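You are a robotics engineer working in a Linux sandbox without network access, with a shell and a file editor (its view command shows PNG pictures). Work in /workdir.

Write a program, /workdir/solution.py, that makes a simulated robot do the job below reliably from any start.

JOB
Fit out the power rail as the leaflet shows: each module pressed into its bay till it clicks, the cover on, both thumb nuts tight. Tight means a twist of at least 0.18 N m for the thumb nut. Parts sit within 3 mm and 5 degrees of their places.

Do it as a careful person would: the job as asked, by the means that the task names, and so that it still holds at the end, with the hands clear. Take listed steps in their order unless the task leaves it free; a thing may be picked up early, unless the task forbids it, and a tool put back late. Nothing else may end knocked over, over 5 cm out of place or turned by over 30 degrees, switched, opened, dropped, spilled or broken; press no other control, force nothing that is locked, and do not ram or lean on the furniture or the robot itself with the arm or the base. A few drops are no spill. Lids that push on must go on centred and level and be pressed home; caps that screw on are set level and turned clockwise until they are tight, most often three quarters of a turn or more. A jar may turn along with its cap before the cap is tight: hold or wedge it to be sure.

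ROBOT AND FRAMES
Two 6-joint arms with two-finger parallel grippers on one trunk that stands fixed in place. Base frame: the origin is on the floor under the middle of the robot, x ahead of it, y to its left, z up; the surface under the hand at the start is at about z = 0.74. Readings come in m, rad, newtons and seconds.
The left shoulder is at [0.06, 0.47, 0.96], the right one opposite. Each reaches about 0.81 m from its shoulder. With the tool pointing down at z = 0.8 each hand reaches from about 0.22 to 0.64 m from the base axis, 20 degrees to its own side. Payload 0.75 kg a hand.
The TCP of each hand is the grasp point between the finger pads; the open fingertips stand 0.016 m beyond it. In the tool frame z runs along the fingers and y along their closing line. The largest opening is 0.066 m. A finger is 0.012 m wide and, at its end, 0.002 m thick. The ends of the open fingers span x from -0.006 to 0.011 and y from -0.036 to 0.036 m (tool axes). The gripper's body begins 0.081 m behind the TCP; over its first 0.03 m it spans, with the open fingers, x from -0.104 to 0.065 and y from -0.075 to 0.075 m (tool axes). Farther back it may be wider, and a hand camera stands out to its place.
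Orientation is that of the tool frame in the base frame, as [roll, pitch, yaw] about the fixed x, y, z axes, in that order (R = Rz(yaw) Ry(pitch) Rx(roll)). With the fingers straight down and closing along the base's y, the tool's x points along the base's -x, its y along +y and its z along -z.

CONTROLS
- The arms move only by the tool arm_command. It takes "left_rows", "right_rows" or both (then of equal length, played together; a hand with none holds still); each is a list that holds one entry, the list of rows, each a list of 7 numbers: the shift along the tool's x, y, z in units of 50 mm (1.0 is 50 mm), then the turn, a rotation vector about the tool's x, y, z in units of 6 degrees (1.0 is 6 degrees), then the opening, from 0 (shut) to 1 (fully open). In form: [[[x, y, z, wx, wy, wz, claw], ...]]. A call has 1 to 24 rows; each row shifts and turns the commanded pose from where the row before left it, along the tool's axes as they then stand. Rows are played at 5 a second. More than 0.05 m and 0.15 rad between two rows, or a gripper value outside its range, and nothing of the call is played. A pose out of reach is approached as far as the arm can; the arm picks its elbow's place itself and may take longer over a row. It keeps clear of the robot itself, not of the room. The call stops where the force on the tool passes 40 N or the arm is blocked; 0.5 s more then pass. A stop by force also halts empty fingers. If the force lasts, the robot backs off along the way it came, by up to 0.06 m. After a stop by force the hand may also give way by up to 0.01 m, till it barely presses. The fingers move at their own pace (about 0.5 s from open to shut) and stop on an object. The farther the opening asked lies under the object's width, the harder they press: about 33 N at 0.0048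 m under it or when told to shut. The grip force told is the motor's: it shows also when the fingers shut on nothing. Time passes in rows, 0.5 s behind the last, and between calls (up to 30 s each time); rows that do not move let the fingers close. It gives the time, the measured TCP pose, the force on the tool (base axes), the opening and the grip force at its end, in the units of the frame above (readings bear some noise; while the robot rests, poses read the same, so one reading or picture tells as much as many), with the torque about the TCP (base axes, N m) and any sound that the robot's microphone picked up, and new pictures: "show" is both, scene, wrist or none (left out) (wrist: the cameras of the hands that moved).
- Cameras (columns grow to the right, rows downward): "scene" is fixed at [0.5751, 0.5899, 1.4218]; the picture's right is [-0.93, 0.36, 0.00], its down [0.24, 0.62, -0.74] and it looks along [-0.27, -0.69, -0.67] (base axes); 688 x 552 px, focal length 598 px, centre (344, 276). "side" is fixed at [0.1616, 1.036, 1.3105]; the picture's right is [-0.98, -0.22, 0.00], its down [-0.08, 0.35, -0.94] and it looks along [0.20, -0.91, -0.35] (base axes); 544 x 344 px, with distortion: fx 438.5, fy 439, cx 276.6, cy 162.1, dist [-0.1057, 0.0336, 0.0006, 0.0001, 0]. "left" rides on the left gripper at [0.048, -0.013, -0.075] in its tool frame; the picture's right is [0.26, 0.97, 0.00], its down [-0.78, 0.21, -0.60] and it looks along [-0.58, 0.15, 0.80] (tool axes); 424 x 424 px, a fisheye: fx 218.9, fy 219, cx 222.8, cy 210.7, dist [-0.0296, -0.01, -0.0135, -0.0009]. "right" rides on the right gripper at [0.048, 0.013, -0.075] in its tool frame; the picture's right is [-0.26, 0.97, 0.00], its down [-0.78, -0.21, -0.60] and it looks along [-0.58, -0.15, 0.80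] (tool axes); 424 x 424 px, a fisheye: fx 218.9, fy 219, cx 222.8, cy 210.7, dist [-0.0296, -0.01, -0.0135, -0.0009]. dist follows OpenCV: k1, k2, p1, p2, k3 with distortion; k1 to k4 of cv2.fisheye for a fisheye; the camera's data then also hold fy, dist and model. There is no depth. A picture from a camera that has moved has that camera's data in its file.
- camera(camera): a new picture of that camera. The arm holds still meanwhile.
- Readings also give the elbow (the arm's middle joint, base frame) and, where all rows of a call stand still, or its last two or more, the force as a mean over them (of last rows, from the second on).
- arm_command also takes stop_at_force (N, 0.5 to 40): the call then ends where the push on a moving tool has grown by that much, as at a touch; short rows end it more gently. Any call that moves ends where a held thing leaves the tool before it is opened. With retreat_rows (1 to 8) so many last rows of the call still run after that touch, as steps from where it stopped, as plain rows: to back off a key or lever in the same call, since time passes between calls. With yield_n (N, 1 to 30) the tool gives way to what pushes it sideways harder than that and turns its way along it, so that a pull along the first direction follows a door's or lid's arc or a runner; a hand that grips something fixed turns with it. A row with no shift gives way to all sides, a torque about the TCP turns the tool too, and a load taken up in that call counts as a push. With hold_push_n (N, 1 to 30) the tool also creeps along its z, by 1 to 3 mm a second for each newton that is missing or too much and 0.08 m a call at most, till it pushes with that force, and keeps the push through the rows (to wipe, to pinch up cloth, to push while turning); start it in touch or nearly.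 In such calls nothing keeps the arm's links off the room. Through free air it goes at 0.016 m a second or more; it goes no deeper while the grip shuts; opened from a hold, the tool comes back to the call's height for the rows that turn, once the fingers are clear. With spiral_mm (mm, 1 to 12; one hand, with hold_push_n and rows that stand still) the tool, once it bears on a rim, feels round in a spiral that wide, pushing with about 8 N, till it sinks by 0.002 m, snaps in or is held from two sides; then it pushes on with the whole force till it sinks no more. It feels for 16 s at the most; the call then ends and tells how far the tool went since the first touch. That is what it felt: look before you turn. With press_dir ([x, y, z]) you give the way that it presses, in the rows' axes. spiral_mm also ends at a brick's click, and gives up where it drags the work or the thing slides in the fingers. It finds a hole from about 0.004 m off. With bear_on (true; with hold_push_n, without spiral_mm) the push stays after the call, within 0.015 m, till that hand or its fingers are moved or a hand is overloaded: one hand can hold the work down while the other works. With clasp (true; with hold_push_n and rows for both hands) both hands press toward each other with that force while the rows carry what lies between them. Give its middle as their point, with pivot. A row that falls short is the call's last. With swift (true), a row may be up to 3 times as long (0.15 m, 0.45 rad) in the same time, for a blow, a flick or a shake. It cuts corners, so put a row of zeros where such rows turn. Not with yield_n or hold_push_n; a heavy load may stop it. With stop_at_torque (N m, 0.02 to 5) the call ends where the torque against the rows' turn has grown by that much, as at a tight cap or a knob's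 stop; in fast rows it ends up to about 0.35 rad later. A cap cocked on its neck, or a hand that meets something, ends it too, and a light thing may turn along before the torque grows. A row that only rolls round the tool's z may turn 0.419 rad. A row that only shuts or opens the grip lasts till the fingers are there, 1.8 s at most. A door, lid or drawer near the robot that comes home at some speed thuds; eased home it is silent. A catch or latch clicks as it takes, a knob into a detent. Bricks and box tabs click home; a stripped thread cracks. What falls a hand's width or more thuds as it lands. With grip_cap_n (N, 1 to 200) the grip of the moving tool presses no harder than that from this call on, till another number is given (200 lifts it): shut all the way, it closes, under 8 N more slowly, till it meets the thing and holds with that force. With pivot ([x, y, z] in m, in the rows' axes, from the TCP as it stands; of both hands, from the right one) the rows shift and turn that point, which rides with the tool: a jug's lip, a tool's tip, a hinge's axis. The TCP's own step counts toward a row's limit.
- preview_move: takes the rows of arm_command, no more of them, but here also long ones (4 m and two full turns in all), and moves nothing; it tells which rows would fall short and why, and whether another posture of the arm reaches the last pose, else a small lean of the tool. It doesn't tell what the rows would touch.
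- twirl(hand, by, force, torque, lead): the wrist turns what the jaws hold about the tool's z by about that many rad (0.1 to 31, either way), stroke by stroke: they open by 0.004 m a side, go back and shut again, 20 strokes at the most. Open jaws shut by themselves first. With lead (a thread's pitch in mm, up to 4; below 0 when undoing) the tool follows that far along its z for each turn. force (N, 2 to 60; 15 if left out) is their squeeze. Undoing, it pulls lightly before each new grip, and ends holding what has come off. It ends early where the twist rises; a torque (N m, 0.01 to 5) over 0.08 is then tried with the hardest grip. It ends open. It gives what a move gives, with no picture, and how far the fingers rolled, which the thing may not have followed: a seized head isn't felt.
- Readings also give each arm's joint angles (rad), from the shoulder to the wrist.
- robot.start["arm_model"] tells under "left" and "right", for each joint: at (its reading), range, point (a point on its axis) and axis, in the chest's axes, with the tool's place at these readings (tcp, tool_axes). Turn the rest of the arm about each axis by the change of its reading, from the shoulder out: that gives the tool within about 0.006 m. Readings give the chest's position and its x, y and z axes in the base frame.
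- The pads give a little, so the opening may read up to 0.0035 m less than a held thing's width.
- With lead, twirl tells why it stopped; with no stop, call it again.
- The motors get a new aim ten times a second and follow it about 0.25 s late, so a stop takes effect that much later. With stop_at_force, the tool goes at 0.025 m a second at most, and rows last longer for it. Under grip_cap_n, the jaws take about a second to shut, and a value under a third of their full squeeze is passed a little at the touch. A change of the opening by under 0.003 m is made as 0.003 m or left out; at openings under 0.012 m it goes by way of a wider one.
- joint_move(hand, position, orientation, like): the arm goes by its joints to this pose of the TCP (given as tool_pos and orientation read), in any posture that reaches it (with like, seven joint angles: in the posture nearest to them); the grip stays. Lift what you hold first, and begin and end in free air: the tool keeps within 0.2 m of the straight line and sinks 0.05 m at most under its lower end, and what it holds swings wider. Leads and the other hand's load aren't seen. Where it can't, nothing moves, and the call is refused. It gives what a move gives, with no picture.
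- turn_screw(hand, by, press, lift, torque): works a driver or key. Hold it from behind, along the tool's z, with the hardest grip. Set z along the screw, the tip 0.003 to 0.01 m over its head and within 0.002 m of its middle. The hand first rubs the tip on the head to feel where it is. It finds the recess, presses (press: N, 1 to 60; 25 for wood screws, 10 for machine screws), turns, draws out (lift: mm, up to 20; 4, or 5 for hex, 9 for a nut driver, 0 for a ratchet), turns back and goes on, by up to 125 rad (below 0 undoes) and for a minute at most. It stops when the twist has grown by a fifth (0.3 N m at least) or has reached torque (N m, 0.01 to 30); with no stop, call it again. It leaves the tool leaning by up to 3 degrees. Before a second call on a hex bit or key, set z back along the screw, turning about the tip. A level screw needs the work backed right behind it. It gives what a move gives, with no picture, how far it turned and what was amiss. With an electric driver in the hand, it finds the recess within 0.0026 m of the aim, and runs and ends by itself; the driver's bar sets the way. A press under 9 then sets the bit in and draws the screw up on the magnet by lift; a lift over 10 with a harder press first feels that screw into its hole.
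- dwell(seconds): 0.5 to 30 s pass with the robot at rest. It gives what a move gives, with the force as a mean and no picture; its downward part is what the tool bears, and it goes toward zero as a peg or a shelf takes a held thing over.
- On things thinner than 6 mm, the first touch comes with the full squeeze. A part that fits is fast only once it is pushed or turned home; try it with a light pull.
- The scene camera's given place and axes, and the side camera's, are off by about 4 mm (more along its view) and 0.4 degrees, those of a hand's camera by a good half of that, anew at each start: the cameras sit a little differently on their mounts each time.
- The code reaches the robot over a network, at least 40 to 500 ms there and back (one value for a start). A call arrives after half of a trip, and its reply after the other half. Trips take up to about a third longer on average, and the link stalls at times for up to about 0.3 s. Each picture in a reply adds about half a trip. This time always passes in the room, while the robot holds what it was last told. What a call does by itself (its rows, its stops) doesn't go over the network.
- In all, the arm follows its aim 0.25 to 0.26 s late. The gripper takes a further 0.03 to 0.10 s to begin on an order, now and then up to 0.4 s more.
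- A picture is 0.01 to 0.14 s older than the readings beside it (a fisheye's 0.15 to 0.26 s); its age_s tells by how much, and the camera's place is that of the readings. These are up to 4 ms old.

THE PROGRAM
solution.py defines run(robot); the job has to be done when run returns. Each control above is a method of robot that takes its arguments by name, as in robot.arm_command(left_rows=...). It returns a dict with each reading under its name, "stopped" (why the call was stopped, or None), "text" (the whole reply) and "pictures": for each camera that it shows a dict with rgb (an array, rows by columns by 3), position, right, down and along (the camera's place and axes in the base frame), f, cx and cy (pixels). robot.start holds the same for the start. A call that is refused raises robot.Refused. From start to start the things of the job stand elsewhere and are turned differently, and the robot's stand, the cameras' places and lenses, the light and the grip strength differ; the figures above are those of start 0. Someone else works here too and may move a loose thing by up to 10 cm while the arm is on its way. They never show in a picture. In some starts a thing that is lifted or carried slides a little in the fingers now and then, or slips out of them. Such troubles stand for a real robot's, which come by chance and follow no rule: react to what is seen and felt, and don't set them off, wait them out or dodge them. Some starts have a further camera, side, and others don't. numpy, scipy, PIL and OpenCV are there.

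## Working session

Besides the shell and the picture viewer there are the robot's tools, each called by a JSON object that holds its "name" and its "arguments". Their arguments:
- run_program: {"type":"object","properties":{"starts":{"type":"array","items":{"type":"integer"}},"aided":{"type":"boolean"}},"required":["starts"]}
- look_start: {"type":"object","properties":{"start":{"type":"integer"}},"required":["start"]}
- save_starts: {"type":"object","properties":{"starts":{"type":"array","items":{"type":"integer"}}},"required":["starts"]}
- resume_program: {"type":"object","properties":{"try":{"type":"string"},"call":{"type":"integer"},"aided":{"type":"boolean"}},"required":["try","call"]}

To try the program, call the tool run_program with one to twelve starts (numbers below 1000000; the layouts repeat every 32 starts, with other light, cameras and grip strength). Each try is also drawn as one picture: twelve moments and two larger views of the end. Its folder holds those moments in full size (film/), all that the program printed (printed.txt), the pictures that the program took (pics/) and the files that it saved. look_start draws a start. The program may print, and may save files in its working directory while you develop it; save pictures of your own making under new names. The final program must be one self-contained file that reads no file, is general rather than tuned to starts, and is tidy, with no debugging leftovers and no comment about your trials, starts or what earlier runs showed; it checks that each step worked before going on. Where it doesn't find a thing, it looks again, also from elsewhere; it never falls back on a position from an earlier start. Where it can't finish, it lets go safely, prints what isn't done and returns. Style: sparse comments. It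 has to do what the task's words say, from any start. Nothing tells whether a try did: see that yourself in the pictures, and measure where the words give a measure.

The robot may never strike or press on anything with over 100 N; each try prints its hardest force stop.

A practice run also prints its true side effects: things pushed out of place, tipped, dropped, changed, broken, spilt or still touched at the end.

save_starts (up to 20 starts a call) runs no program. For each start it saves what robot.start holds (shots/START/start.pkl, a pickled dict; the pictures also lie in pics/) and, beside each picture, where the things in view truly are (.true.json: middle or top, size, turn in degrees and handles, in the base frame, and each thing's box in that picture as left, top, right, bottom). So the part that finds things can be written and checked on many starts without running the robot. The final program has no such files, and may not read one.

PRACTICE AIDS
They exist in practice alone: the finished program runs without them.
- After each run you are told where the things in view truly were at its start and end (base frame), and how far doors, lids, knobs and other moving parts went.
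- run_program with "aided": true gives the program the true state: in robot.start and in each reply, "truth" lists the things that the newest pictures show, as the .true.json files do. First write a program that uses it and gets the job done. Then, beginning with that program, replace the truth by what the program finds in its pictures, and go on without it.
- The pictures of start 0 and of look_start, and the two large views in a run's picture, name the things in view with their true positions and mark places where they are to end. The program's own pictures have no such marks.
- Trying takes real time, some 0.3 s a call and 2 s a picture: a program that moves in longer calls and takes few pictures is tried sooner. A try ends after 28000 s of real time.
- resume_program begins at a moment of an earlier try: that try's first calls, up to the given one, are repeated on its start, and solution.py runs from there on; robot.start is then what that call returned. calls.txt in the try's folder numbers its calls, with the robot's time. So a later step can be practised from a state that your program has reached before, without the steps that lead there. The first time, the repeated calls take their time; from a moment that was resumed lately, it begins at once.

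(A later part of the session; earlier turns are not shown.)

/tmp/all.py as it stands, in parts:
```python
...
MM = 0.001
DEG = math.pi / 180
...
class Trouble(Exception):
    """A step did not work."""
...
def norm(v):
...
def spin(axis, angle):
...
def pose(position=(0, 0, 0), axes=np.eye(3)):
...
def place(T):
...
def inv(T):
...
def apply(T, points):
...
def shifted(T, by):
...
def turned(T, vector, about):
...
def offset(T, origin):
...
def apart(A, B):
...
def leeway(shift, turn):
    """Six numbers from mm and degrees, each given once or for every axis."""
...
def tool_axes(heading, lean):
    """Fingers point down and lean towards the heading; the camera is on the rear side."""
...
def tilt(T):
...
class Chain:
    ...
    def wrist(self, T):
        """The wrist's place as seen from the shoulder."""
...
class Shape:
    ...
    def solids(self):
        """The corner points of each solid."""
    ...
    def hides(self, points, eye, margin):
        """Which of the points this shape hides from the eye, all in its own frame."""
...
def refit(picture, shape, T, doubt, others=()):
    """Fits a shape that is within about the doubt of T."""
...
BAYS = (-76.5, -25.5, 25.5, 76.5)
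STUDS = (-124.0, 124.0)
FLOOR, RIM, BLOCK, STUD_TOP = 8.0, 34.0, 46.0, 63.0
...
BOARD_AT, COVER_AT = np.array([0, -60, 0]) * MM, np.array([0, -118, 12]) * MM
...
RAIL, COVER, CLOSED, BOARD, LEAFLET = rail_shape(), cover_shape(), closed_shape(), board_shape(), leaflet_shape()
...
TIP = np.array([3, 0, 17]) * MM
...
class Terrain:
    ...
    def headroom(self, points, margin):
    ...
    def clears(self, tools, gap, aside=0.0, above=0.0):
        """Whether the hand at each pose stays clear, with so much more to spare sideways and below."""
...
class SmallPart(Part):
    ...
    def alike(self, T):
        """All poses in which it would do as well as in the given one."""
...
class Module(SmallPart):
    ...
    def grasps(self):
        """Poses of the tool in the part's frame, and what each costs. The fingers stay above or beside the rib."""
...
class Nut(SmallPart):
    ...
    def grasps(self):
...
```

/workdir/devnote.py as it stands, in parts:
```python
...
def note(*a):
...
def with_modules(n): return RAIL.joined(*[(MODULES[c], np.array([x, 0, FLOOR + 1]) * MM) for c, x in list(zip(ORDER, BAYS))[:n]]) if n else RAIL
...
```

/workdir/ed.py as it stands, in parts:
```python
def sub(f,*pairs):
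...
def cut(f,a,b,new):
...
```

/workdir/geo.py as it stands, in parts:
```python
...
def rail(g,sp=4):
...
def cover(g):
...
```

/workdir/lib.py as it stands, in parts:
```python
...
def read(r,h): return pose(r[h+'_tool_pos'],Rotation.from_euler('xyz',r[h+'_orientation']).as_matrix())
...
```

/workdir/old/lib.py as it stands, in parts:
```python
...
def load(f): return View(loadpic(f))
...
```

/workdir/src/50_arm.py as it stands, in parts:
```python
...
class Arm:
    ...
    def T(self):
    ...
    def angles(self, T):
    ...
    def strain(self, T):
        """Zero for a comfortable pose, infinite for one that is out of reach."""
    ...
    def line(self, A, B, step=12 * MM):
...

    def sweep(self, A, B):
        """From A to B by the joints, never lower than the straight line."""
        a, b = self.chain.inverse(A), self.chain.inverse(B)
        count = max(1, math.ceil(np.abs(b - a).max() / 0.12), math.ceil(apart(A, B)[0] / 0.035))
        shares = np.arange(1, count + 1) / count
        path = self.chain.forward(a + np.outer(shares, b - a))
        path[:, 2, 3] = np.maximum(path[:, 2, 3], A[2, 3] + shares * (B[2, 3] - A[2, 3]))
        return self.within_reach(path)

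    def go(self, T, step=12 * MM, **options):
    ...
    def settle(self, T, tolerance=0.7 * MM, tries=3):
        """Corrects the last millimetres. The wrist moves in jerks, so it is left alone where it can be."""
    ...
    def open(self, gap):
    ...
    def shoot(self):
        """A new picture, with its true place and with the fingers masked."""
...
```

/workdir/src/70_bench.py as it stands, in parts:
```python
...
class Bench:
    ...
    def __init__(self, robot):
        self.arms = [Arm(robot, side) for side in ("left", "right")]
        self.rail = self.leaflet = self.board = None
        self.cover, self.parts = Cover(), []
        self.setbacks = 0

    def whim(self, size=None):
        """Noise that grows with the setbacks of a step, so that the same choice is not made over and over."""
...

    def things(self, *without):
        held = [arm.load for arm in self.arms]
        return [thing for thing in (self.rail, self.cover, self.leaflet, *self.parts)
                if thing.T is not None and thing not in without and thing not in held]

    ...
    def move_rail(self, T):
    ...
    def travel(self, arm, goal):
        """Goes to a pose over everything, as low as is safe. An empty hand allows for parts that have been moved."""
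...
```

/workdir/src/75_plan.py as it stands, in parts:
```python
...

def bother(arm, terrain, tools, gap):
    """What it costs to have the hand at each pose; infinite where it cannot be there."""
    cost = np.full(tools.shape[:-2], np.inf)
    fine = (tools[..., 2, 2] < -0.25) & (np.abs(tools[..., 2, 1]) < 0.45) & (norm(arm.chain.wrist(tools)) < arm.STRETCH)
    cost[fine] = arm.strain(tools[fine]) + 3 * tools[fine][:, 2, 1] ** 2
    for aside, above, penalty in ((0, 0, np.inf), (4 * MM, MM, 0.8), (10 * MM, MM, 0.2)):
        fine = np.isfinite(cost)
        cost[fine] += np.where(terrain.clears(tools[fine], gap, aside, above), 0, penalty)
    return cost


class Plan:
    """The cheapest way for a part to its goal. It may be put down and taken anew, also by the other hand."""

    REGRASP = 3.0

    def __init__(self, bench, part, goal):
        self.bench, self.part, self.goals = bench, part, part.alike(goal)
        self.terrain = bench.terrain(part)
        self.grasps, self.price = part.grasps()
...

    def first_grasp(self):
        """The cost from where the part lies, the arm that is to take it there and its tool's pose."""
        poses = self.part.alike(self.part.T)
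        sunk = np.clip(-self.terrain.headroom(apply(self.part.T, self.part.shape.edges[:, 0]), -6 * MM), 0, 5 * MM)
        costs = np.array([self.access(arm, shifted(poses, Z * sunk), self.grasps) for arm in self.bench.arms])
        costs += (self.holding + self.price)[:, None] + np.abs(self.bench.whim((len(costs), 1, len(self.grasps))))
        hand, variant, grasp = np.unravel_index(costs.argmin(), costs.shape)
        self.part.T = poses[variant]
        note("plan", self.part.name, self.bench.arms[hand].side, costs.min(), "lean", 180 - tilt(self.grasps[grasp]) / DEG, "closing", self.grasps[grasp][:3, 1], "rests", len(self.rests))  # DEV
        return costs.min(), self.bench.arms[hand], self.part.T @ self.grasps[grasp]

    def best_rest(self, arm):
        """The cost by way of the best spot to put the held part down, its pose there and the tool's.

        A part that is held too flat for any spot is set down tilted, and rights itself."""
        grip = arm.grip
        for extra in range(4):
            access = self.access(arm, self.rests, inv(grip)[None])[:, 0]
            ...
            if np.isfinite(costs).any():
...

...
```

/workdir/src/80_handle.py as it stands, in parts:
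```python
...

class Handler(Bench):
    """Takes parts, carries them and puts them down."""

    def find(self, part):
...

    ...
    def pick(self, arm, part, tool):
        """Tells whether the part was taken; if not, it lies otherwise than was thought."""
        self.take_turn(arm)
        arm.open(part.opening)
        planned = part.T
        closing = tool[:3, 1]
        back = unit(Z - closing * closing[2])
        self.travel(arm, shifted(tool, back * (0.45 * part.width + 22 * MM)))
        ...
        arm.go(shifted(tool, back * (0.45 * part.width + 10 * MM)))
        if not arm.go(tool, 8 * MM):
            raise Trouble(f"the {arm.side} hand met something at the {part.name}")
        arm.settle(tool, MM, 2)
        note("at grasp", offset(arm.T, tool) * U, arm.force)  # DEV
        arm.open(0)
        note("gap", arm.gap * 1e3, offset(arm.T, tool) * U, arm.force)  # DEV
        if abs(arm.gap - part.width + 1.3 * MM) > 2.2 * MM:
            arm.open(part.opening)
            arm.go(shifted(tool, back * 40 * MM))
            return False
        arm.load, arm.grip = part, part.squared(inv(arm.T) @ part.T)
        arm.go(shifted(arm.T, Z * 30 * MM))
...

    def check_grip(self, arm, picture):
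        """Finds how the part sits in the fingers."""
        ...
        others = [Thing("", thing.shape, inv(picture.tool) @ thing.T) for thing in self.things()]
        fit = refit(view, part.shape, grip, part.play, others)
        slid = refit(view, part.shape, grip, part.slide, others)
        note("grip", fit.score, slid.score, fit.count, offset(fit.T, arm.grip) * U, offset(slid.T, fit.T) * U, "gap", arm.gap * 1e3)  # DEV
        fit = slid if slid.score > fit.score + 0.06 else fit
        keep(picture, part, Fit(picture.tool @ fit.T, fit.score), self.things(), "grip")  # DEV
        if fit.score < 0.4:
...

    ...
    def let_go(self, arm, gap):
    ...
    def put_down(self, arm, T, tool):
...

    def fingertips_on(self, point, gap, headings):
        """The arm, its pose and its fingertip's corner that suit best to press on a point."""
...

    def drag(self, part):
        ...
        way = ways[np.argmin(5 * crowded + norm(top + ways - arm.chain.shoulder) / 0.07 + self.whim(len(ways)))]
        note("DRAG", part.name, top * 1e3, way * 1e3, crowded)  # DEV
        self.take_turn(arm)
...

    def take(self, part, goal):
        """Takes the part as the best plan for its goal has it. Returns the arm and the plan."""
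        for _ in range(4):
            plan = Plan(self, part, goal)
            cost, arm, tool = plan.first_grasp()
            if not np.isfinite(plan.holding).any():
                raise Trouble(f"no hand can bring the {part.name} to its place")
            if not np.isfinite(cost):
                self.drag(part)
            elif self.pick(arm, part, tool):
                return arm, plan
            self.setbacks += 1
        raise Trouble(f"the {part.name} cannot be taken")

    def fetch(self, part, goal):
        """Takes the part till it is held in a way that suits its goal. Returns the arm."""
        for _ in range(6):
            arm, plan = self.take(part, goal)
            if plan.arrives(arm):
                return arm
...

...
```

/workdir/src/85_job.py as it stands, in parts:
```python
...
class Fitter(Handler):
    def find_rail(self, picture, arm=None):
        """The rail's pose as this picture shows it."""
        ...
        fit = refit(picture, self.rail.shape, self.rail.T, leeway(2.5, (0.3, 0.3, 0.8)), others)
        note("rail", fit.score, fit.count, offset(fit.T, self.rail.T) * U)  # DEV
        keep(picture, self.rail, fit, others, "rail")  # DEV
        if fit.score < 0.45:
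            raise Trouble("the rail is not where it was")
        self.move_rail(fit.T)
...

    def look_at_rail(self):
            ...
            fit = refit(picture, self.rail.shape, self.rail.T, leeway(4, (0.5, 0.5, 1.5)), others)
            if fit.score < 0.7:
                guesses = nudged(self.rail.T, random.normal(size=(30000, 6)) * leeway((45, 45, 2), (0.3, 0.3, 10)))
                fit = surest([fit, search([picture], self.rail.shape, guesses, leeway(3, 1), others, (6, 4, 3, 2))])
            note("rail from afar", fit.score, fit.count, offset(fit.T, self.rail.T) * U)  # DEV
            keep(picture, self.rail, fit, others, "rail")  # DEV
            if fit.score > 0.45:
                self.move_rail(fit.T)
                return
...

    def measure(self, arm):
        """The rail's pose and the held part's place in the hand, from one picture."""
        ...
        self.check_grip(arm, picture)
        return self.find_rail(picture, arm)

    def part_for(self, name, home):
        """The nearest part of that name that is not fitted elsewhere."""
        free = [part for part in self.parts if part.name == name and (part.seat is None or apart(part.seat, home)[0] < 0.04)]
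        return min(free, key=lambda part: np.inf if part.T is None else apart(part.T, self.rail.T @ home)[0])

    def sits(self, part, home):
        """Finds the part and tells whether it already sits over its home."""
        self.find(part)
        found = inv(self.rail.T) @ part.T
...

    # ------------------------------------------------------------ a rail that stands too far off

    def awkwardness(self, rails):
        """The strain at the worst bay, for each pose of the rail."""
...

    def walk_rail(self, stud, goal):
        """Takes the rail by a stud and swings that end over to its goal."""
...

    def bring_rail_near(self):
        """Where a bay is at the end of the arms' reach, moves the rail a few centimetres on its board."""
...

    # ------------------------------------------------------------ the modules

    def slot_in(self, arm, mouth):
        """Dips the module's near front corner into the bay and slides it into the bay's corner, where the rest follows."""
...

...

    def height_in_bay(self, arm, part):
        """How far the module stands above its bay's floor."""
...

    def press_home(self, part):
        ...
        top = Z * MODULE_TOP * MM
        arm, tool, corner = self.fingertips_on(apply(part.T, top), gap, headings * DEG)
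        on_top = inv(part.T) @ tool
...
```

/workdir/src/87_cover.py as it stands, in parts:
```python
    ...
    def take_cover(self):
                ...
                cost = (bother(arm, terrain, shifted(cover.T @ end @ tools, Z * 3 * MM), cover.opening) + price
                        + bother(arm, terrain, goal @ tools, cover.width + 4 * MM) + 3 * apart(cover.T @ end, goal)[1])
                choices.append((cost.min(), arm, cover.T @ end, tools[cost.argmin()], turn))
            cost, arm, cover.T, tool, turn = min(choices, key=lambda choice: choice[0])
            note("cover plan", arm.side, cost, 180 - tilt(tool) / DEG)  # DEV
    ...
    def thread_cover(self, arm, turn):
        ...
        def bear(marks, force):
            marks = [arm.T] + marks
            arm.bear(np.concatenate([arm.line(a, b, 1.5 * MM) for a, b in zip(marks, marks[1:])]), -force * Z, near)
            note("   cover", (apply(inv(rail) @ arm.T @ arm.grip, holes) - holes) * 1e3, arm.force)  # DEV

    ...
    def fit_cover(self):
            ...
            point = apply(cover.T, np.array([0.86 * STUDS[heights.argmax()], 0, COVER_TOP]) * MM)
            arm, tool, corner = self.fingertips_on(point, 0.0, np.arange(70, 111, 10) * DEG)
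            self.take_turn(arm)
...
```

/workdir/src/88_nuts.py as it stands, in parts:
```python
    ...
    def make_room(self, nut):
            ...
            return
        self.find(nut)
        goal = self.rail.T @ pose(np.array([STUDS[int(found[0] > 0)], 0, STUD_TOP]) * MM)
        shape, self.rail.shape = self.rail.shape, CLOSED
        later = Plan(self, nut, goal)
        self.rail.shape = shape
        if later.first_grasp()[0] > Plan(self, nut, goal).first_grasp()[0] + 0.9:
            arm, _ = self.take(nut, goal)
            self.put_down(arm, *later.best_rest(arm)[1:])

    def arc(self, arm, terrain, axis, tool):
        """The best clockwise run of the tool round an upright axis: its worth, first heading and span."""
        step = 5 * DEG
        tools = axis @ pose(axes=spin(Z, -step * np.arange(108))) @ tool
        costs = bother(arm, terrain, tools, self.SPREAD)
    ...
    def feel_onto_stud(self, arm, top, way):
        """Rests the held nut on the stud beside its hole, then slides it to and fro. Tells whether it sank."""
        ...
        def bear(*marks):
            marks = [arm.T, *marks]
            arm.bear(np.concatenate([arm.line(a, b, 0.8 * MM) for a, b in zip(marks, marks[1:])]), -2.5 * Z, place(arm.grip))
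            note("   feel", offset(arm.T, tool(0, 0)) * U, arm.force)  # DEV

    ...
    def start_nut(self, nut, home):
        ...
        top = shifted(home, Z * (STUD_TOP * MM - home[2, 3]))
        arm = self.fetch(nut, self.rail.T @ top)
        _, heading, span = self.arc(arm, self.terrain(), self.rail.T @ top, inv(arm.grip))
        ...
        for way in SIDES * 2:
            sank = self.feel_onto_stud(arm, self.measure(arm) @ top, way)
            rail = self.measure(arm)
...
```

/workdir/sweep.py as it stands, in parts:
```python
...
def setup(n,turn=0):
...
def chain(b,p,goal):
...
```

```bash
cd /workdir && cp -r src /tmp/src_ctx10a && python - <<'E'
from ed import *
s=open('src/85_job.py').read()
def piece(a,b):
    global s
    i=s.index(a); j=s.index(b,i+1); t=s[i:j]; s=s[:i]+s[j:]; return t
a=piece('    def find_rail(','    def measure(')
b=piece('    def awkwardness(','    # ------------------------------------------------------------ the modules')
s=s.replace('    # ------------------------------------------------------------ a rail that stands too far off\n\n','')
open('src/85_job.py','w').write(s)
open('src/78_rail.py','w').write('''

# ---------------------------------------------------------------- the rail

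class RailKeeper(Bench):
    """Keeps track of the rail, and moves it where it has to."""

'''+a+b.rstrip()+'\n')
cut('78_rail.py','    def bring_rail_near(',None,'''    def shift_rail(self, demerit):
        """Moves the rail a few centimetres on its board, where that lessens its demerit. Tells whether it moved."""
        along, back, yaw = (v.ravel() for v in np.meshgrid(range(-20, 21, 10), range(-40, 1, 8), range(-10, 11, 2)))
        shifts, before = np.stack([along, back, 0 * yaw], 1) * MM, self.rail.T
        rails = self.board @ pose(shifts - BOARD_AT, spin(Z, yaw * DEG))
        footprint = np.array(list(itertools.product(np.linspace(-142, 142, 30), (-29, 0, 29), [3]))) * MM
        terrain = self.terrain(self.rail, *(part for part in self.parts if part.seat is not None))
        free = (terrain.headroom(apply(rails, footprint), 12 * MM) > 0) & (norm(shifts) < 39 * MM)
        costs = np.where(free, demerit(rails) + 2 * norm(shifts) + 0.02 * np.abs(yaw), np.inf)
        note("rail goal", costs.min(), shifts[costs.argmin()] * 1e3, yaw[costs.argmin()])  # DEV
        if costs.min() < demerit(before[None])[0]:
            for stud in 2 * sorted(STUDS, key=lambda stud: stud * yaw[costs.argmin()]):
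                self.walk_rail(stud, rails[costs.argmin()])
        return apart(self.rail.T, before)[0] > 6 * MM

    def bring_rail_near(self):
        if self.awkwardness(self.rail.T[None])[0] > 0.8:
            self.shift_rail(self.awkwardness)

    def draw_rail_from(self, part):
        """Tells whether the open rail stood close beside the part and has been moved away."""
        def distance(rails):
            return norm(np.maximum(np.abs(apply(inv(rails), part.centre))[..., :2] - np.array([142, 29]) * MM, 0))

        def demerit(rails):
            return self.awkwardness(rails) + 100 * np.maximum(0.5 * part.width + 55 * MM - distance(rails), 0)

        return self.rail.shape is not CLOSED and 0 < distance(self.rail.T) < part.width + 25 * MM and self.shift_rail(demerit)
''')
sub('78_rail.py',('''        note("rail", fit.score, fit.count,''','''        note("rail", fit.score, fit.weakest, fit.count,'''),
('        if fit.score < 0.45:\n','        if fit.score < 0.45 or fit.weakest < 0.32:\n'),
('            if fit.score < 0.7:\n','            if fit.weakest < 0.6:\n'),
('            if fit.score > 0.45:\n','            if fit.score > 0.45 and fit.weakest > 0.32:\n'),
('"rail from afar", fit.score,','"rail from afar", fit.score, fit.weakest,'))

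cut('75_plan.py','def bother(','class Plan','''def bother(arm, terrain, tools, gap, daring=False):
    """What it costs to have the hand at each pose; infinite where it cannot be there. A daring hand may brush things."""
    cost = np.full(tools.shape[:-2], np.inf)
    upright = (tools[..., 2, 2] < -0.25) & (np.abs(tools[..., 2, 1]) < 0.45 + 0.2 * daring)
    fine = upright & (norm(arm.chain.wrist(tools)) < arm.STRETCH)
    cost[fine] = arm.strain(tools[fine]) + 3 * tools[fine][:, 2, 1] ** 2
    least = ((-2, -3, np.inf), (0, 0, 2.0)) if daring else ((0, 0, np.inf),)
    for aside, above, penalty in (*least, (4, 1, 0.8), (10, 1, 0.2)):
        fine = np.isfinite(cost)
        cost[fine] += np.where(terrain.clears(tools[fine], gap, aside * MM, above * MM), 0, penalty)
    return cost


''')
cut('75_plan.py','    def first_grasp(','    def best_rest','''    def first_grasp(self, daring=False):
        """The cost from where the part lies, the arm that is to take it there and its tool's pose."""
        part, arms = self.part, self.bench.arms
        poses = part.alike(part.T)
        tools = shifted(poses[:, None] @ self.grasps, Z * daring * 0.12 * part.width)
        sunk = np.clip(-self.terrain.headroom(apply(part.T, part.shape.edges[:, 0]), -6 * MM), 0, 5 * MM)
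        costs = np.array([bother(arm, self.terrain, shifted(tools, Z * sunk), part.opening, daring) for arm in arms])
        costs += (self.holding + self.price)[:, None] + self.bench.distrust(tools)
        hand, variant, grasp = np.unravel_index(costs.argmin(), costs.shape)
        part.T = poses[variant]
        note("plan", part.name, arms[hand].side, costs.min(), "lean", 180 - tilt(self.grasps[grasp]) / DEG, "closing", self.grasps[grasp][:3, 1], "rests", len(self.rests), "DARING" * daring)  # DEV
        return costs.min(), arms[hand], tools[variant, grasp]

''')
sub('70_bench.py',('        self.setbacks = 0\n','        self.setbacks, self.misses = 0, []\n'),
('''    def things(self''','''    def distrust(self, tools):
        """What it costs to grasp much as in a grasp that has missed."""
        gaps = [apart(tools, miss) for miss in self.misses]
        return np.abs(self.whim(tools.shape[-3])) + 2 * sum((distance < 20 * MM) & (angle < 12 * DEG) for distance, angle in gaps)

    def things(self'''))
sub('90_run.py',('        self.setbacks = 0\n','        self.setbacks, self.misses = 0, []\n'))
sub('80_handle.py',('class Handler(Bench)','class Handler(RailKeeper)'),
('''        if not arm.go(tool, 8 * MM):
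            raise Trouble(f"the {arm.side} hand met something at the {part.name}")
        arm.settle(tool, MM, 2)
        note("at grasp", offset(arm.T, tool) * U, arm.force)  # DEV
        arm.open(0)
        note("gap", arm.gap * 1e3, offset(arm.T, tool) * U, arm.force)  # DEV
        if abs(arm.gap - part.width + 1.3 * MM) > 2.2 * MM:
            arm.open(part.opening)
            arm.go(shifted(tool, back * 40 * MM))
            return False
''','''        if arm.go(tool, 8 * MM) and apart(arm.T, tool)[0] < 8 * MM:
            arm.settle(tool, MM, 2)
        note("at grasp", offset(arm.T, tool) * U, arm.force)  # DEV
        if apart(arm.T, tool)[0] < 4 * MM:
            arm.open(0)
        note("gap", arm.gap * 1e3, offset(arm.T, tool) * U, arm.force)  # DEV
        if abs(arm.gap - part.width + 1.3 * MM) > 2.2 * MM:
            self.misses.append(tool)
            arm.open(part.opening)
            arm.go(shifted(tool, back * 40 * MM))
            return False
'''),
('''        fit = refit(view, part.shape, grip, part.play, others)
        slid = refit(view, part.shape, grip, part.slide, others)
        note("grip", fit.score, slid.score, fit.count, offset(fit.T, arm.grip) * U, offset(slid.T, fit.T) * U, "gap", arm.gap * 1e3)  # DEV
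        fit = slid if slid.score > fit.score + 0.06 else fit
''','''        fit, slid = (refit(view, part.shape, grip, doubt, others) for doubt in (part.play, part.slide))
        note("grip", fit.score, slid.score, fit.count, offset(fit.T, arm.grip) * U, offset(slid.T, fit.T) * U, "gap", arm.gap * 1e3)  # DEV
        fit = slid if slid.score > fit.score + 0.06 else fit
        if fit.score < 0.55:
            wrenched = refit(view, part.shape, grip, leeway((5, 1.5, 5), (2, 15, 2)), others)
            note("   wrenched", wrenched.score, offset(wrenched.T, fit.T) * U)  # DEV
            fit = wrenched if wrenched.score > fit.score + 0.15 else fit
'''))
cut('80_handle.py','    def fingertips_on(','        note("DRAG"','''    def fingertips_on(self, point, gap, headings, terrain):
        """The arm, its pose and its fingertip's corner that suit best to press on a point."""
        headings, leans = (v.ravel() for v in np.meshgrid(headings, np.arange(-45, 70, 5) * DEG))
        axes = self.rail.T[:3, :3] @ tool_axes(headings, leans)
        corners = TIP + np.outer(np.sign(leans), X * 5.25 * MM)
        tools = pose(point - (axes @ corners[..., None])[..., 0], axes)
        costs = np.array([bother(arm, terrain, shifted(tools, Z * 4 * MM), gap, True) + leans ** 2 + 0.2 * (leans < 0)
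                          + 10 * np.maximum(arm.angles(tools)[:, 1] - 1.0, 0) + 0.3 * (norm(place(arm.T) - point) > 0.15)
                          for arm in self.arms])
        if not np.isfinite(costs.min()):
            raise Trouble("no hand can press there")
        hand, best = np.unravel_index(costs.argmin(), costs.shape)
        note("fingertips", self.arms[hand].side, costs.min(), headings[best] / DEG, leans[best] / DEG)  # DEV
        return self.arms[hand], tools[best], corners[best]

    def drag(self, part):
        """Draws a part that no hand can take a little way into the open, with the fingertips on its top."""
        column, terrain = part.centre + np.outer(np.arange(40) * MM, Z), self.terrain(part)
        top = column[part.shape.hides(apply(inv(part.T), column), apply(inv(part.T), part.centre + Z), 0).sum()]
        arm, tool, corner = self.fingertips_on(top, 0.0, np.arange(0, 180, 10) * DEG, terrain)
        ways, outline = spin(Z, np.arange(12) * math.pi / 6)[..., 0] * 35 * MM, apply(part.T, part.shape.edges[:, 0])
        underside = max(outline[:, 2].min(), terrain.top(part.centre, 0))
        crowded = (terrain.top(outline + ways[:, None], 12 * MM) > underside + 6 * MM).mean(1)
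        costs = 5 * crowded + np.minimum(bother(arm, terrain, shifted(tool, ways + Z * 4 * MM), 0.0, True), 5)
        way = ways[np.argmin(costs + norm(top + ways - arm.chain.shoulder) / 0.07 + self.whim(len(ways)))]
''')
sub('80_handle.py',('''        arm.open(part.opening)
        self.find(part)
''','''        arm.open(part.opening)
        self.misses = []
        self.find(part)
'''))
cut('80_handle.py','    def take(self','    def fetch','''    def take(self, part, goal):
        """Takes the part as the best plan for its goal on the rail has it. Returns the arm and the plan."""
        for _ in range(4):
            plan = Plan(self, part, self.rail.T @ goal)
            if not np.isfinite(plan.holding).any():
                raise Trouble(f"no hand can bring the {part.name} to its place")
            cost, arm, tool = plan.first_grasp()
            if np.isinf(cost) and self.draw_rail_from(part):
                continue
            if np.isinf(cost):
                cost, arm, tool = plan.first_grasp(daring=True)
            if np.isinf(cost) or len(self.misses) > 2:
                self.drag(part)
            elif self.pick(arm, part, tool):
                return arm, plan
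            self.setbacks += 1
        raise Trouble(f"the {part.name} cannot be taken")

''')
sub('85_job.py',('''        return self.find_rail(picture, arm)
''','''        return self.find_rail(picture, arm)

    def aim(self, arm, goal):
        """The pose of a goal on the rail, measured anew, if the hand can still bring its part there."""
        goal = self.measure(arm) @ goal
        distance, angle = apart(goal, arm.T @ arm.grip)
        if distance > 25 * MM or angle > 20 * DEG or norm(arm.chain.wrist(goal @ inv(arm.grip))) > arm.STRETCH:
            raise Trouble(f"the {arm.load.name} is not held as it was")
        return goal
'''),
("self.fingertips_on(apply(part.T, top), gap, headings * DEG)","self.fingertips_on(apply(part.T, top), gap, headings * DEG, self.terrain())"))
cut('85_job.py','    def slot_in(','    def height_in_bay','''    def slot_in(self, arm, mouth, way):
        """Dips a corner of the module into the bay and slides it into the bay's corner, where the rest follows."""
        lead, centre = np.array([arm.outward, 1.0, 0.0]) * way, place(arm.grip)
        # About the closing line the module gives way in the fingers, which adds to the slant.
        axis = np.cross(Z, lead) * (4.0 - np.abs(arm.grip[1, :3]))

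        def tool(forward, height, slant, twist=0.0):
            slanted = turned(np.eye(4), (axis * slant + Z * twist) * DEG, lead * 22.5 * MM)
            return mouth @ shifted(slanted, (lead * forward + Z * height) * MM) @ inv(arm.grip)

        def found():
            return place(inv(mouth) @ arm.T @ arm.grip) / MM

        def bear(force, *marks):
            arm.bear(arm.through(marks, 1.2 * MM), -force * Z, centre)
            note("   step", offset(inv(mouth) @ arm.T @ arm.grip, np.eye(4)) * U, arm.force)  # DEV

        arm.go(tool(-2.2, 3, 1), 5 * MM)
        arm.settle(tool(-2.2, 3, 1), MM, 2)
        note("   start", offset(arm.T, tool(-2.2, 3, 1)) * U)  # DEV
        bear(1.5, tool(-2.2, -3, 1))
        forward = np.full(3, 1.2)
        for twist in (0, 0, 1.5, -1.5, 0):
            bear(2.5, tool(forward, found()[2] - 4, 1, twist))
            if found()[2] < -2.5:
                bear(3, tool(0.5, found()[2] - 6, 0.7), tool(0, -9, 0))
                break
            forward = np.clip(forward + 0.8 * (0.6 - found() * lead), 1.0, 4.5)
        if -7 < found()[2] < -2.5:
            bear(6, tool(0, -9, 0))
        note("   end", offset(inv(mouth) @ arm.T @ arm.grip, np.eye(4)) * U, arm.force)  # DEV
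        if found()[2] > -6:
            return False
        self.check_grip(arm, arm.shoot())
        corners = apply(inv(mouth) @ arm.T @ arm.grip, arm.load.shape.solids()[0][::2])
        note("   corners", corners[:, 2] * 1e3)  # DEV
        return corners[:, 2].max() < -3 * MM

    def insert(self, part, bay):
        """Leaves the module standing in its bay."""
        mouth = pose(np.array([bay, 0, RIM]) * MM)
        arm = self.fetch(part, mouth)
        self.travel(arm, self.rail.T @ shifted(mouth, Z * 10 * MM) @ inv(arm.grip))
        for way in (-1, -1, 1, -1) if part.tally > 0.2 else (-1, -1):
            goal = self.aim(arm, mouth)
            if self.slot_in(arm, goal, way):
                self.let_go(arm, part.width + 4 * MM)
                part.seat = shifted(mouth, -Z * 10 * MM)
                part.T = self.rail.T @ part.seat
                return
            arm.go(shifted(arm.T, Z * (goal[2, 3] + 8 * MM - (arm.T @ arm.grip)[2, 3])), 3 * MM, free=False)
            arm.go(shifted(goal, Z * 8 * MM) @ inv(arm.grip), 3 * MM)
        part.tally = min(part.tally, 1.0) - 0.7
        raise Trouble(f"the {part.name} does not go into its bay")

''')
sub('50_arm.py',('''    def sweep(self''','''    def through(self, marks, step):
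        marks = [self.T, *marks]
        return np.concatenate([self.line(a, b, step) for a, b in zip(marks, marks[1:])])

    def sweep(self'''))
sub('87_cover.py',('''            marks = [arm.T] + marks
            arm.bear(np.concatenate([arm.line(a, b, 1.5 * MM) for a, b in zip(marks, marks[1:])]), -force * Z, near)
''','''            arm.bear(arm.through(marks, 1.5 * MM), -force * Z, near)
'''),("np.arange(70, 111, 10) * DEG)","np.arange(70, 111, 10) * DEG, self.terrain())"),
('''                        + bother(arm, terrain, goal @ tools, cover.width + 4 * MM) + 3 * apart(cover.T @ end, goal)[1])
''','''                        + bother(arm, terrain, goal @ tools, cover.width + 4 * MM) + 3 * apart(cover.T @ end, goal)[1]
                        + self.distrust(cover.T @ end @ tools))
'''),("            if not np.isfinite(cost):\n","            if np.isinf(cost) or len(self.misses) > 2:\n"))
sub('88_nuts.py',('''            marks = [arm.T, *marks]
            arm.bear(np.concatenate([arm.line(a, b, 0.8 * MM) for a, b in zip(marks, marks[1:])]), -2.5 * Z, place(arm.grip))
''','''            arm.bear(arm.through(marks, 0.8 * MM), -2.5 * Z, place(arm.grip))
'''),("self.fetch(nut, self.rail.T @ top)","self.fetch(nut, top)"),("self.feel_onto_stud(arm, self.measure(arm) @ top, way)","self.feel_onto_stud(arm, self.aim(arm, top), way)"))
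cut('88_nuts.py','        self.find(nut)\n','    def arc(','''        self.find(nut)
        goal = pose(np.array([STUDS[int(found[0] > 0)], 0, STUD_TOP]) * MM)

        def plan(shape):
            present, self.rail.shape = self.rail.shape, shape
            made, self.rail.shape = Plan(self, nut, self.rail.T @ goal), present
            return made

        if not plan(CLOSED).first_grasp()[0] < plan(RAIL).first_grasp()[0] + 0.9:
            arm, _ = self.take(nut, goal)
            self.put_down(arm, *plan(CLOSED).best_rest(arm)[1:])

''')
E
cat > t.py <<'E'
from sweep import *
import lib
b=setup(31); b.walk_rail=lambda stud,goal:b.move_rail(goal)
lib.note=lambda *a:print(*map(fmt,a))
nut=min((p for p in b.parts if isinstance(p,Nut)),key=lambda p:norm(p.centre-place(b.rail.T)))
g=pose(np.array([-124,0,63])*MM)
P=Plan(b,nut,b.rail.T@g); P.first_grasp(); P.first_grasp(True)
try: b.fingertips_on(nut.centre+Z*.006,0,np.arange(0,180,10)*DEG,b.terrain(nut))
except Trouble as t: print(t)
print(b.draw_rail_from(nut)); P=Plan(b,nut,b.rail.T@g); P.first_grasp(); P.first_grasp(True)
# tipped modules
for n in (2,1,7,5):
  for k in (1,2):
    for ax in (X,-X,Y,-Y):
        b=setup(n); b.rail.shape=with_modules(k); p=[p for p in b.parts if p.name=='white module'][0]
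        p.T=b.rail.T@p.poses(np.array([BAYS[k],0,42.5])*MM+np.cross(ax,Z)*.003,spin(ax,33*DEG))
        lib.note=lambda *a:None
        P=Plan(b,p,b.rail.T@pose(np.array([BAYS[k],0,RIM])*MM)); print(f'{P.first_grasp()[0]:.1f}/{P.first_grasp(True)[0]:.1f}',end='  ')
    print(n,k)
E
python t.py
```

```text
plan thumb nut left inf lean 172.50 closing [0.00 1.00 0.00] rests 1512 
plan thumb nut left inf lean 172.50 closing [0.00 1.00 0.00] rests 1512 DARING
fingertips left 1.37 50.00 20.00
rail goal 0.19 [10.0 -32.0 0.00] 4
True
plan thumb nut left 0.56 lean 22.50 closing [0.00 1.00 0.00] rests 1260 
plan thumb nut left 0.56 lean 22.50 closing [0.00 1.00 0.00] rests 1260 DARING
inf/4.2  inf/inf  5.3/5.3  3.3/3.3  2 1
inf/4.5  inf/inf  3.9/3.9  inf/inf  2 2
inf/4.3  inf/inf  3.1/3.1  0.6/0.6  1 1
inf/4.2  inf/3.4  0.3/0.0  0.2/0.2  1 2
inf/4.2  inf/4.3  0.2/0.2  0.3/0.3  7 1
inf/4.1  inf/3.4  0.0/0.0  0.2/0.2  7 2
inf/7.4  inf/inf  inf/inf  inf/inf  5 1
inf/4.4  inf/inf  3.8/3.7  inf/inf  5 2
```

```bash
cd /workdir && cat build.sh && wc -l src/* && cat src/00_head.py src/10_kin.py src/20_cam.py
```

```text
#!/bin/bash
# build.sh [experiment]  : dev build;  build.sh final : final build
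cd /workdir
if [ "$1" = final ]; then cat src/*.py | python3 strip.py > solution.py; else cat src/*.py $1 dev.py > solution.py; fi
python3 -m py_compile solution.py && wc -l solution.py
   105 src/00_head.py
    45 src/10_kin.py
   147 src/20_cam.py
   156 src/30_fit.py
   177 src/40_parts.py
   191 src/50_arm.py
    64 src/60_terrain.py
   249 src/65_sight.py
   203 src/70_bench.py
    99 src/75_plan.py
   116 src/78_rail.py
   208 src/80_handle.py
   145 src/85_job.py
   108 src/87_cover.py
   179 src/88_nuts.py
    75 src/90_run.py
  2267 total
"""Fits out the power rail: four modules, the cover and two thumb nuts."""
import copy
import itertools
import math

import cv2
import numpy as np
from scipy.optimize import least_squares
from scipy.spatial.transform import Rotation

X, Y, Z = np.eye(3)
MM = 0.001
DEG = math.pi / 180
SIDES = (-1, 1)
random = np.random.default_rng(0)


class Trouble(Exception):
    """A step did not work."""


# ---------------------------------------------------------------- poses (4 x 4, single or stacked)

def norm(v):
    return np.sqrt(np.einsum("...i,...i", v, v))


def unit(v):
    return v / norm(v)[..., None]


def rot(vector):
    vector = np.asarray(vector, float)
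    return Rotation.from_rotvec(vector.reshape(-1, 3)).as_matrix().reshape(*vector.shape, 3)


def spin(axis, angle):
    return rot(np.multiply.outer(angle, axis))


def rotvec(T):
    return Rotation.from_matrix(T[..., :3, :3].reshape(-1, 3, 3)).as_rotvec().reshape(*T.shape[:-2], 3)


def pose(position=(0, 0, 0), axes=np.eye(3)):
    T = np.zeros(np.broadcast_shapes(np.shape(position)[:-1], axes.shape[:-2]) + (4, 4))
    T[..., :3, :3], T[..., :3, 3], T[..., 3, 3] = axes, position, 1
    return T


def place(T):
    return T[..., :3, 3]


def inv(T):
    back = T[..., :3, :3].swapaxes(-1, -2)
    return pose(-(back @ T[..., :3, 3:])[..., 0], back)


def apply(T, points):
    points = np.asarray(points, float)
    return points @ T[..., :3, :3].swapaxes(-1, -2) + (place(T) if points.ndim == 1 else place(T)[..., None, :])


def shifted(T, by):
    return pose(place(T) + by, T[..., :3, :3])


def turned(T, vector, about):
    return pose(about, rot(vector)) @ shifted(T, -about)


def nudged(T, step):
    return pose(place(T) + step[..., :3], rot(step[..., 3:]) @ T[..., :3, :3])


def offset(T, origin):
    return np.concatenate([place(T) - place(origin), rotvec(T @ inv(origin))], -1)


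def apart(A, B):
    step = offset(A, B)
    return norm(step[..., :3]), norm(step[..., 3:])


def between(A, B, shares):
    return nudged(A, np.multiply.outer(shares, offset(B, A)))


def leeway(shift, turn):
    """Six numbers from mm and degrees, each given once or for every axis."""
    return np.concatenate([np.ones(3) * shift * MM, np.ones(3) * turn * DEG])


def tool_axes(heading, lean):
    """Fingers point down and lean towards the heading; the camera is on the rear side."""
    return spin(Z, heading) @ spin(Y, math.pi - lean)


def tilt(T):
    return np.arccos(np.clip(T[..., 2, 2], -1, 1))


def level(T):
    return pose(place(T), spin(Z, np.arctan2(T[..., 1, 0], T[..., 0, 0])))


# ---------------------------------------------------------------- arm geometry

class Chain:
    """Closed-form kinematics. Angles: swing, shoulder, elbow, forearm roll, wrist pitch, tool roll."""

    JOINTS = [0, 1, 3, 4, 5, 6]

    def __init__(self, start, side):
        model = start["arm_model"][side]
        points, axes, at, ranges = (np.array(model[key])[self.JOINTS] for key in ("point", "axis", "at", "range"))
        self.shoulder = points[1] + start["chest position"]
        upper, fore, hand = points[2] - points[1], points[4] - points[2], model["tcp"] - points[4]
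        self.upper, self.fore, self.hand = norm(upper), norm(fore), norm(hand)
        self.crank = math.acos(upper[2] / self.upper) - at[1]
        self.sign = np.sign([axes[0, 2], 1, 1, axes[3] @ fore, 1, axes[5] @ hand])
        self.limits = np.sort(ranges * self.sign[:, None]).T

    def forward(self, q):
        swing, shoulder, elbow, twist, pitch, roll = np.moveaxis(q, -1, 0)
        R = spin(Z, swing)
        point = self.shoulder + (R @ spin(Y, shoulder + self.crank))[..., 2] * self.upper
        R = R @ spin(Y, shoulder + elbow)
        point = point + R[..., 2] * self.fore
        R = R @ spin(Z, twist) @ spin(Y, pitch) @ spin(Z, roll)
        return pose(point + R[..., 2] * self.hand, R)

    def wrist(self, T):
        """The wrist's place as seen from the shoulder."""
        return place(T) - T[..., :3, 2] * self.hand - self.shoulder

    def inverse(self, T):
        w = self.wrist(T)
        cosine = (norm(w) ** 2 - self.upper ** 2 - self.fore ** 2) / (2 * self.upper * self.fore)
        bend = np.arccos(np.clip(cosine, -1, 1))
        lift = np.arctan2(self.fore * np.sin(bend), self.upper + self.fore * np.cos(bend))
        swing = np.arctan2(w[..., 1], w[..., 0])
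        slope = np.arctan2(norm(w[..., :2]), w[..., 2]) - lift
        M = (spin(Z, swing) @ spin(Y, slope + bend)).swapaxes(-1, -2) @ T[..., :3, :3]
        return np.stack([swing, slope - self.crank, bend + self.crank, np.arctan2(M[..., 1, 2], M[..., 0, 2]),
                         tilt(M), np.arctan2(M[..., 2, 1], -M[..., 2, 0])], -1)

    def jacobian(self, q):
        return offset(self.forward(q + 1e-6 * np.eye(6)), self.forward(q)).T / 1e-6


# ---------------------------------------------------------------- pictures

ANY = np.zeros(3)
LIGHT = np.ones(3) / 3
DARK = -LIGHT
WARM = np.array([0.7, 0.0, -0.7])


def sample(image, pixels):
    flat = np.asarray(pixels, np.float32).reshape(-1, 2)
    grid = np.zeros(((len(flat) // 1024 + 1) * 1024, 2), np.float32)
    grid[:len(flat)] = flat
    values = cv2.remap(image, grid.reshape(-1, 1024, 2), None, cv2.INTER_LINEAR)
    return values.reshape(-1, *image.shape[2:])[:len(flat)].reshape(pixels.shape[:-1] + image.shape[2:])


class Picture:
    """A picture of a hand's fisheye camera. The mask tells which pixels show the room."""

    DIRECTIONS = 12

    def __init__(self, shot):
        self.rgb = cv2.GaussianBlur(np.asarray(shot["rgb"], np.float32), (0, 0), 0.6)
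        self.fx, self.fy, self.cx, self.cy = (float(shot[key]) for key in ("f", "fy", "cx", "cy"))
        self.lens = [float(k) for k in shot["dist"][3::-1]]
        axes = np.array([shot["right"], shot["down"], shot["along"]], float).T
        self.T = pose(shot["position"], Rotation.from_matrix(axes).as_matrix())
        self.mask = np.zeros(self.rgb.shape[:2], np.uint8)
        self.mask[3:-3, 3:-3] = 255
        self.maps = {}

    def taken_from(self, T):
        same = copy.copy(self)
        same.T = T
        return same

    def pixels(self, points):
        """Pixels of points in the camera's own frame."""
        x, y, z = np.moveaxis(points, -1, 0)
        r = np.sqrt(x * x + y * y) + 1e-12
        angle = np.minimum(np.arctan2(r, z), 1.35)
        square, bend = angle * angle, 0.0
        for k in self.lens:
            bend = (bend + k) * square
        scale = (1 + bend) * angle / r
        return np.stack([x * scale * self.fx + self.cx, y * scale * self.fy + self.cy], -1)

    def project(self, points):
        return self.pixels(apply(inv(self.T), points))

    def blank(self, solid):
        """Takes a convex solid, given by its points, out of the mask."""
        hull = cv2.convexHull(np.round(self.project(solid)).astype(np.int32))
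        cv2.fillConvexPoly(self.mask, hull, 0)
        cv2.polylines(self.mask, [hull], True, 0, 7)

    def shows(self, points):
        own = apply(inv(self.T), points)
        return (sample(self.mask, self.pixels(own)) > 250) & (own[..., 2] > 0.47 * norm(own))

    def visible(self, shape, T, others=()):
        """The edge points of a shape at T that this picture shows."""
        eye = apply(inv(T), place(self.T))
        edges = shape.outline(eye)
        normals = np.cross(edges[:, 1], eye - edges[:, 0])
        grazing = edges[:, 3].any(1) & (np.abs((unit(normals) * edges[:, 2]).sum(1)) < 0.25)
        edges = edges[self.shows(apply(T, edges[:, 0])) & ~grazing]
        edges = edges[~shape.hides(edges[:, 0], eye, -0.25 * MM)]
        for other in others:
            points = apply(inv(other.T) @ T, edges[:, 0])
            edges = edges[~other.shape.hides(points, apply(inv(other.T), place(self.T)), 0.5 * MM)]
        return edges

    def trace(self, edges, T):
        """Pixels of the edge points and their inward normals in the picture."""
        seen = inv(self.T) @ T
        at = self.pixels(apply(seen, edges[:, 0]))
        along, inward = (self.pixels(apply(seen, edges[:, 0] + 1e-4 * edges[:, k])) - at for k in (1, 2))
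        normal = unit(along + 1e-12)[..., ::-1] * [1, -1]
        return at, normal * np.where((normal * inward).sum(-1) < 0, -1, 1)[..., None]

    def shares(self, edges, T):
        """Edge points that fall together in the picture count as one."""
        at = np.float32(self.project(apply(T, edges[:, 0])))
        return 1 / np.exp(-np.minimum(((at[:, None] - at) ** 2).sum(2), 90) / 4.5).sum(1)

    def steps(self, at, normal, cue, reach):
        """Distance to the best colour step along each normal, and how far it can be trusted."""
        pitch = 0.5 if reach < 5 else 1.0
        t = np.arange(-reach - 2 * pitch, reach + 2.1 * pitch, pitch)
        line = at[:, None] + t[:, None] * normal[:, None]
        aside = (normal[:, ::-1] * [1.2, -1.2])[:, None]
        profile = sum(sample(self.rgb, line + k * aside) for k in (-1, 0, 1)) / 3
        level = profile.mean(1, keepdims=True)
        level = 0.5 * level + 0.5 * level.mean(2, keepdims=True) + 15
        slope = (profile[:, 2:] - profile[:, :-2]) / (2 * pitch * level)
        response = np.where(cue.any(1)[:, None], (slope * cue[:, None]).sum(2), np.sqrt((slope ** 2).mean(2)))
        left, mid, right = response[:, :-2], response[:, 1:-1], response[:, 2:]
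        t = t[2:-2]
        merit = ((mid > left) & (mid >= right)) * np.sqrt(np.clip(mid, 0, 0.25)) * np.exp(-(t / reach) ** 2)
        best = np.arange(len(at)), merit.argmax(1)
        fraction = 0.5 * (left - right)[best] / np.minimum((left - 2 * mid + right)[best], -1e-9)
        trust = (merit[best] > 0) * np.clip((mid[best] - 0.01) / 0.04, 0, 1)
        return t[best[1]] + pitch * np.clip(fraction, -1, 1), trust

    def equations(self, edges, T, reach):
        """How a small shift and turn of T moves the edges, and how far they should move."""
        at, normal = self.trace(edges, T)
        points = apply(T, edges[:, 0])
        pull = np.stack([((self.project(points + 1e-5 * e) - at) * normal).sum(1) / 1e-5 for e in (X, Y, Z)], 1)
        return np.hstack([pull, np.cross(points - place(T), pull)]), *self.steps(at, normal, edges[:, 3], reach)

    def edge_distances(self):
        """For each direction, each pixel's distance in quarter pixels to a faint and to a clear edge that runs that way."""
        soft = np.log(cv2.GaussianBlur(self.rgb, (0, 0), 0.6) + 15)
        gx, gy = (cv2.Sobel(soft, -1, *order, scale=1 / 8) for order in ((1, 0), (0, 1)))
        xx, yy, xy = (product @ np.float32(LIGHT) for product in (gx * gx, gy * gy, gx * gy))
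        angle, size = 0.5 * np.arctan2(2 * xy, xx - yy), np.sqrt(xx + yy)
        grid = np.stack(np.meshgrid(*(np.arange(n) for n in size.shape[::-1])), -1)
        across = np.stack([np.cos(angle), np.sin(angle)], -1)
        crest = (size >= sample(size, grid + across)) & (size >= sample(size, grid - across)) & (self.mask > 0)
        ways = [np.cos(2 * (angle - k * math.pi / self.DIRECTIONS)) > 0.85 for k in range(self.DIRECTIONS)]
        return [[cv2.convertScaleAbs(cv2.distanceTransform(np.uint8(~(crest & way & (size > least))), cv2.DIST_L2, 3).clip(0, 63), alpha=4)
                 for least in (0.018, 0.05)] for way in ways]

    def edge_map(self, spread):
        if not self.maps:
            self.maps["distances"] = self.edge_distances()
        if spread not in self.maps:
            nearness = np.float32(0.5 * np.exp(-0.5 * (np.arange(256) / 4 / spread) ** 2))
            layers = [cv2.LUT(faint, nearness) + cv2.LUT(clear, nearness) for faint, clear in self.maps["distances"]]
            self.maps[spread] = np.int8([120 * layer - 84 * cv2.blur(layer, (27, 27)) for layer in layers])
        return self.maps[spread]

    def rate(self, shape, edges, poses, spread):
        """A rough measure of how well the edge points at each of many poses match, and how many count."""
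        seen = inv(self.T) @ poses
        points, ahead = (np.float32(apply(seen, edges[:, 0] + step * edges[:, 1])) for step in (0, MM))
        at = self.pixels(points)
        run = self.pixels(ahead) - at
        way = np.rint(np.arctan2(run[..., 0], -run[..., 1]) / math.pi * self.DIRECTIONS).astype(int) % self.DIRECTIONS
        u, v = (np.clip(np.rint(at[..., k]).astype(int), 0, self.mask.shape[1 - k] - 1) for k in (0, 1))
        counts = (self.mask[v, u] > 0) & (points[..., 2] > 0.47 * norm(points))
        counts &= ~shape.hides(edges[:, 0], place(inv(seen))[:, None], -0.25 * MM)
        return np.stack([(self.edge_map(spread)[way, v, u] * counts).sum(1), counts.sum(1)])
```

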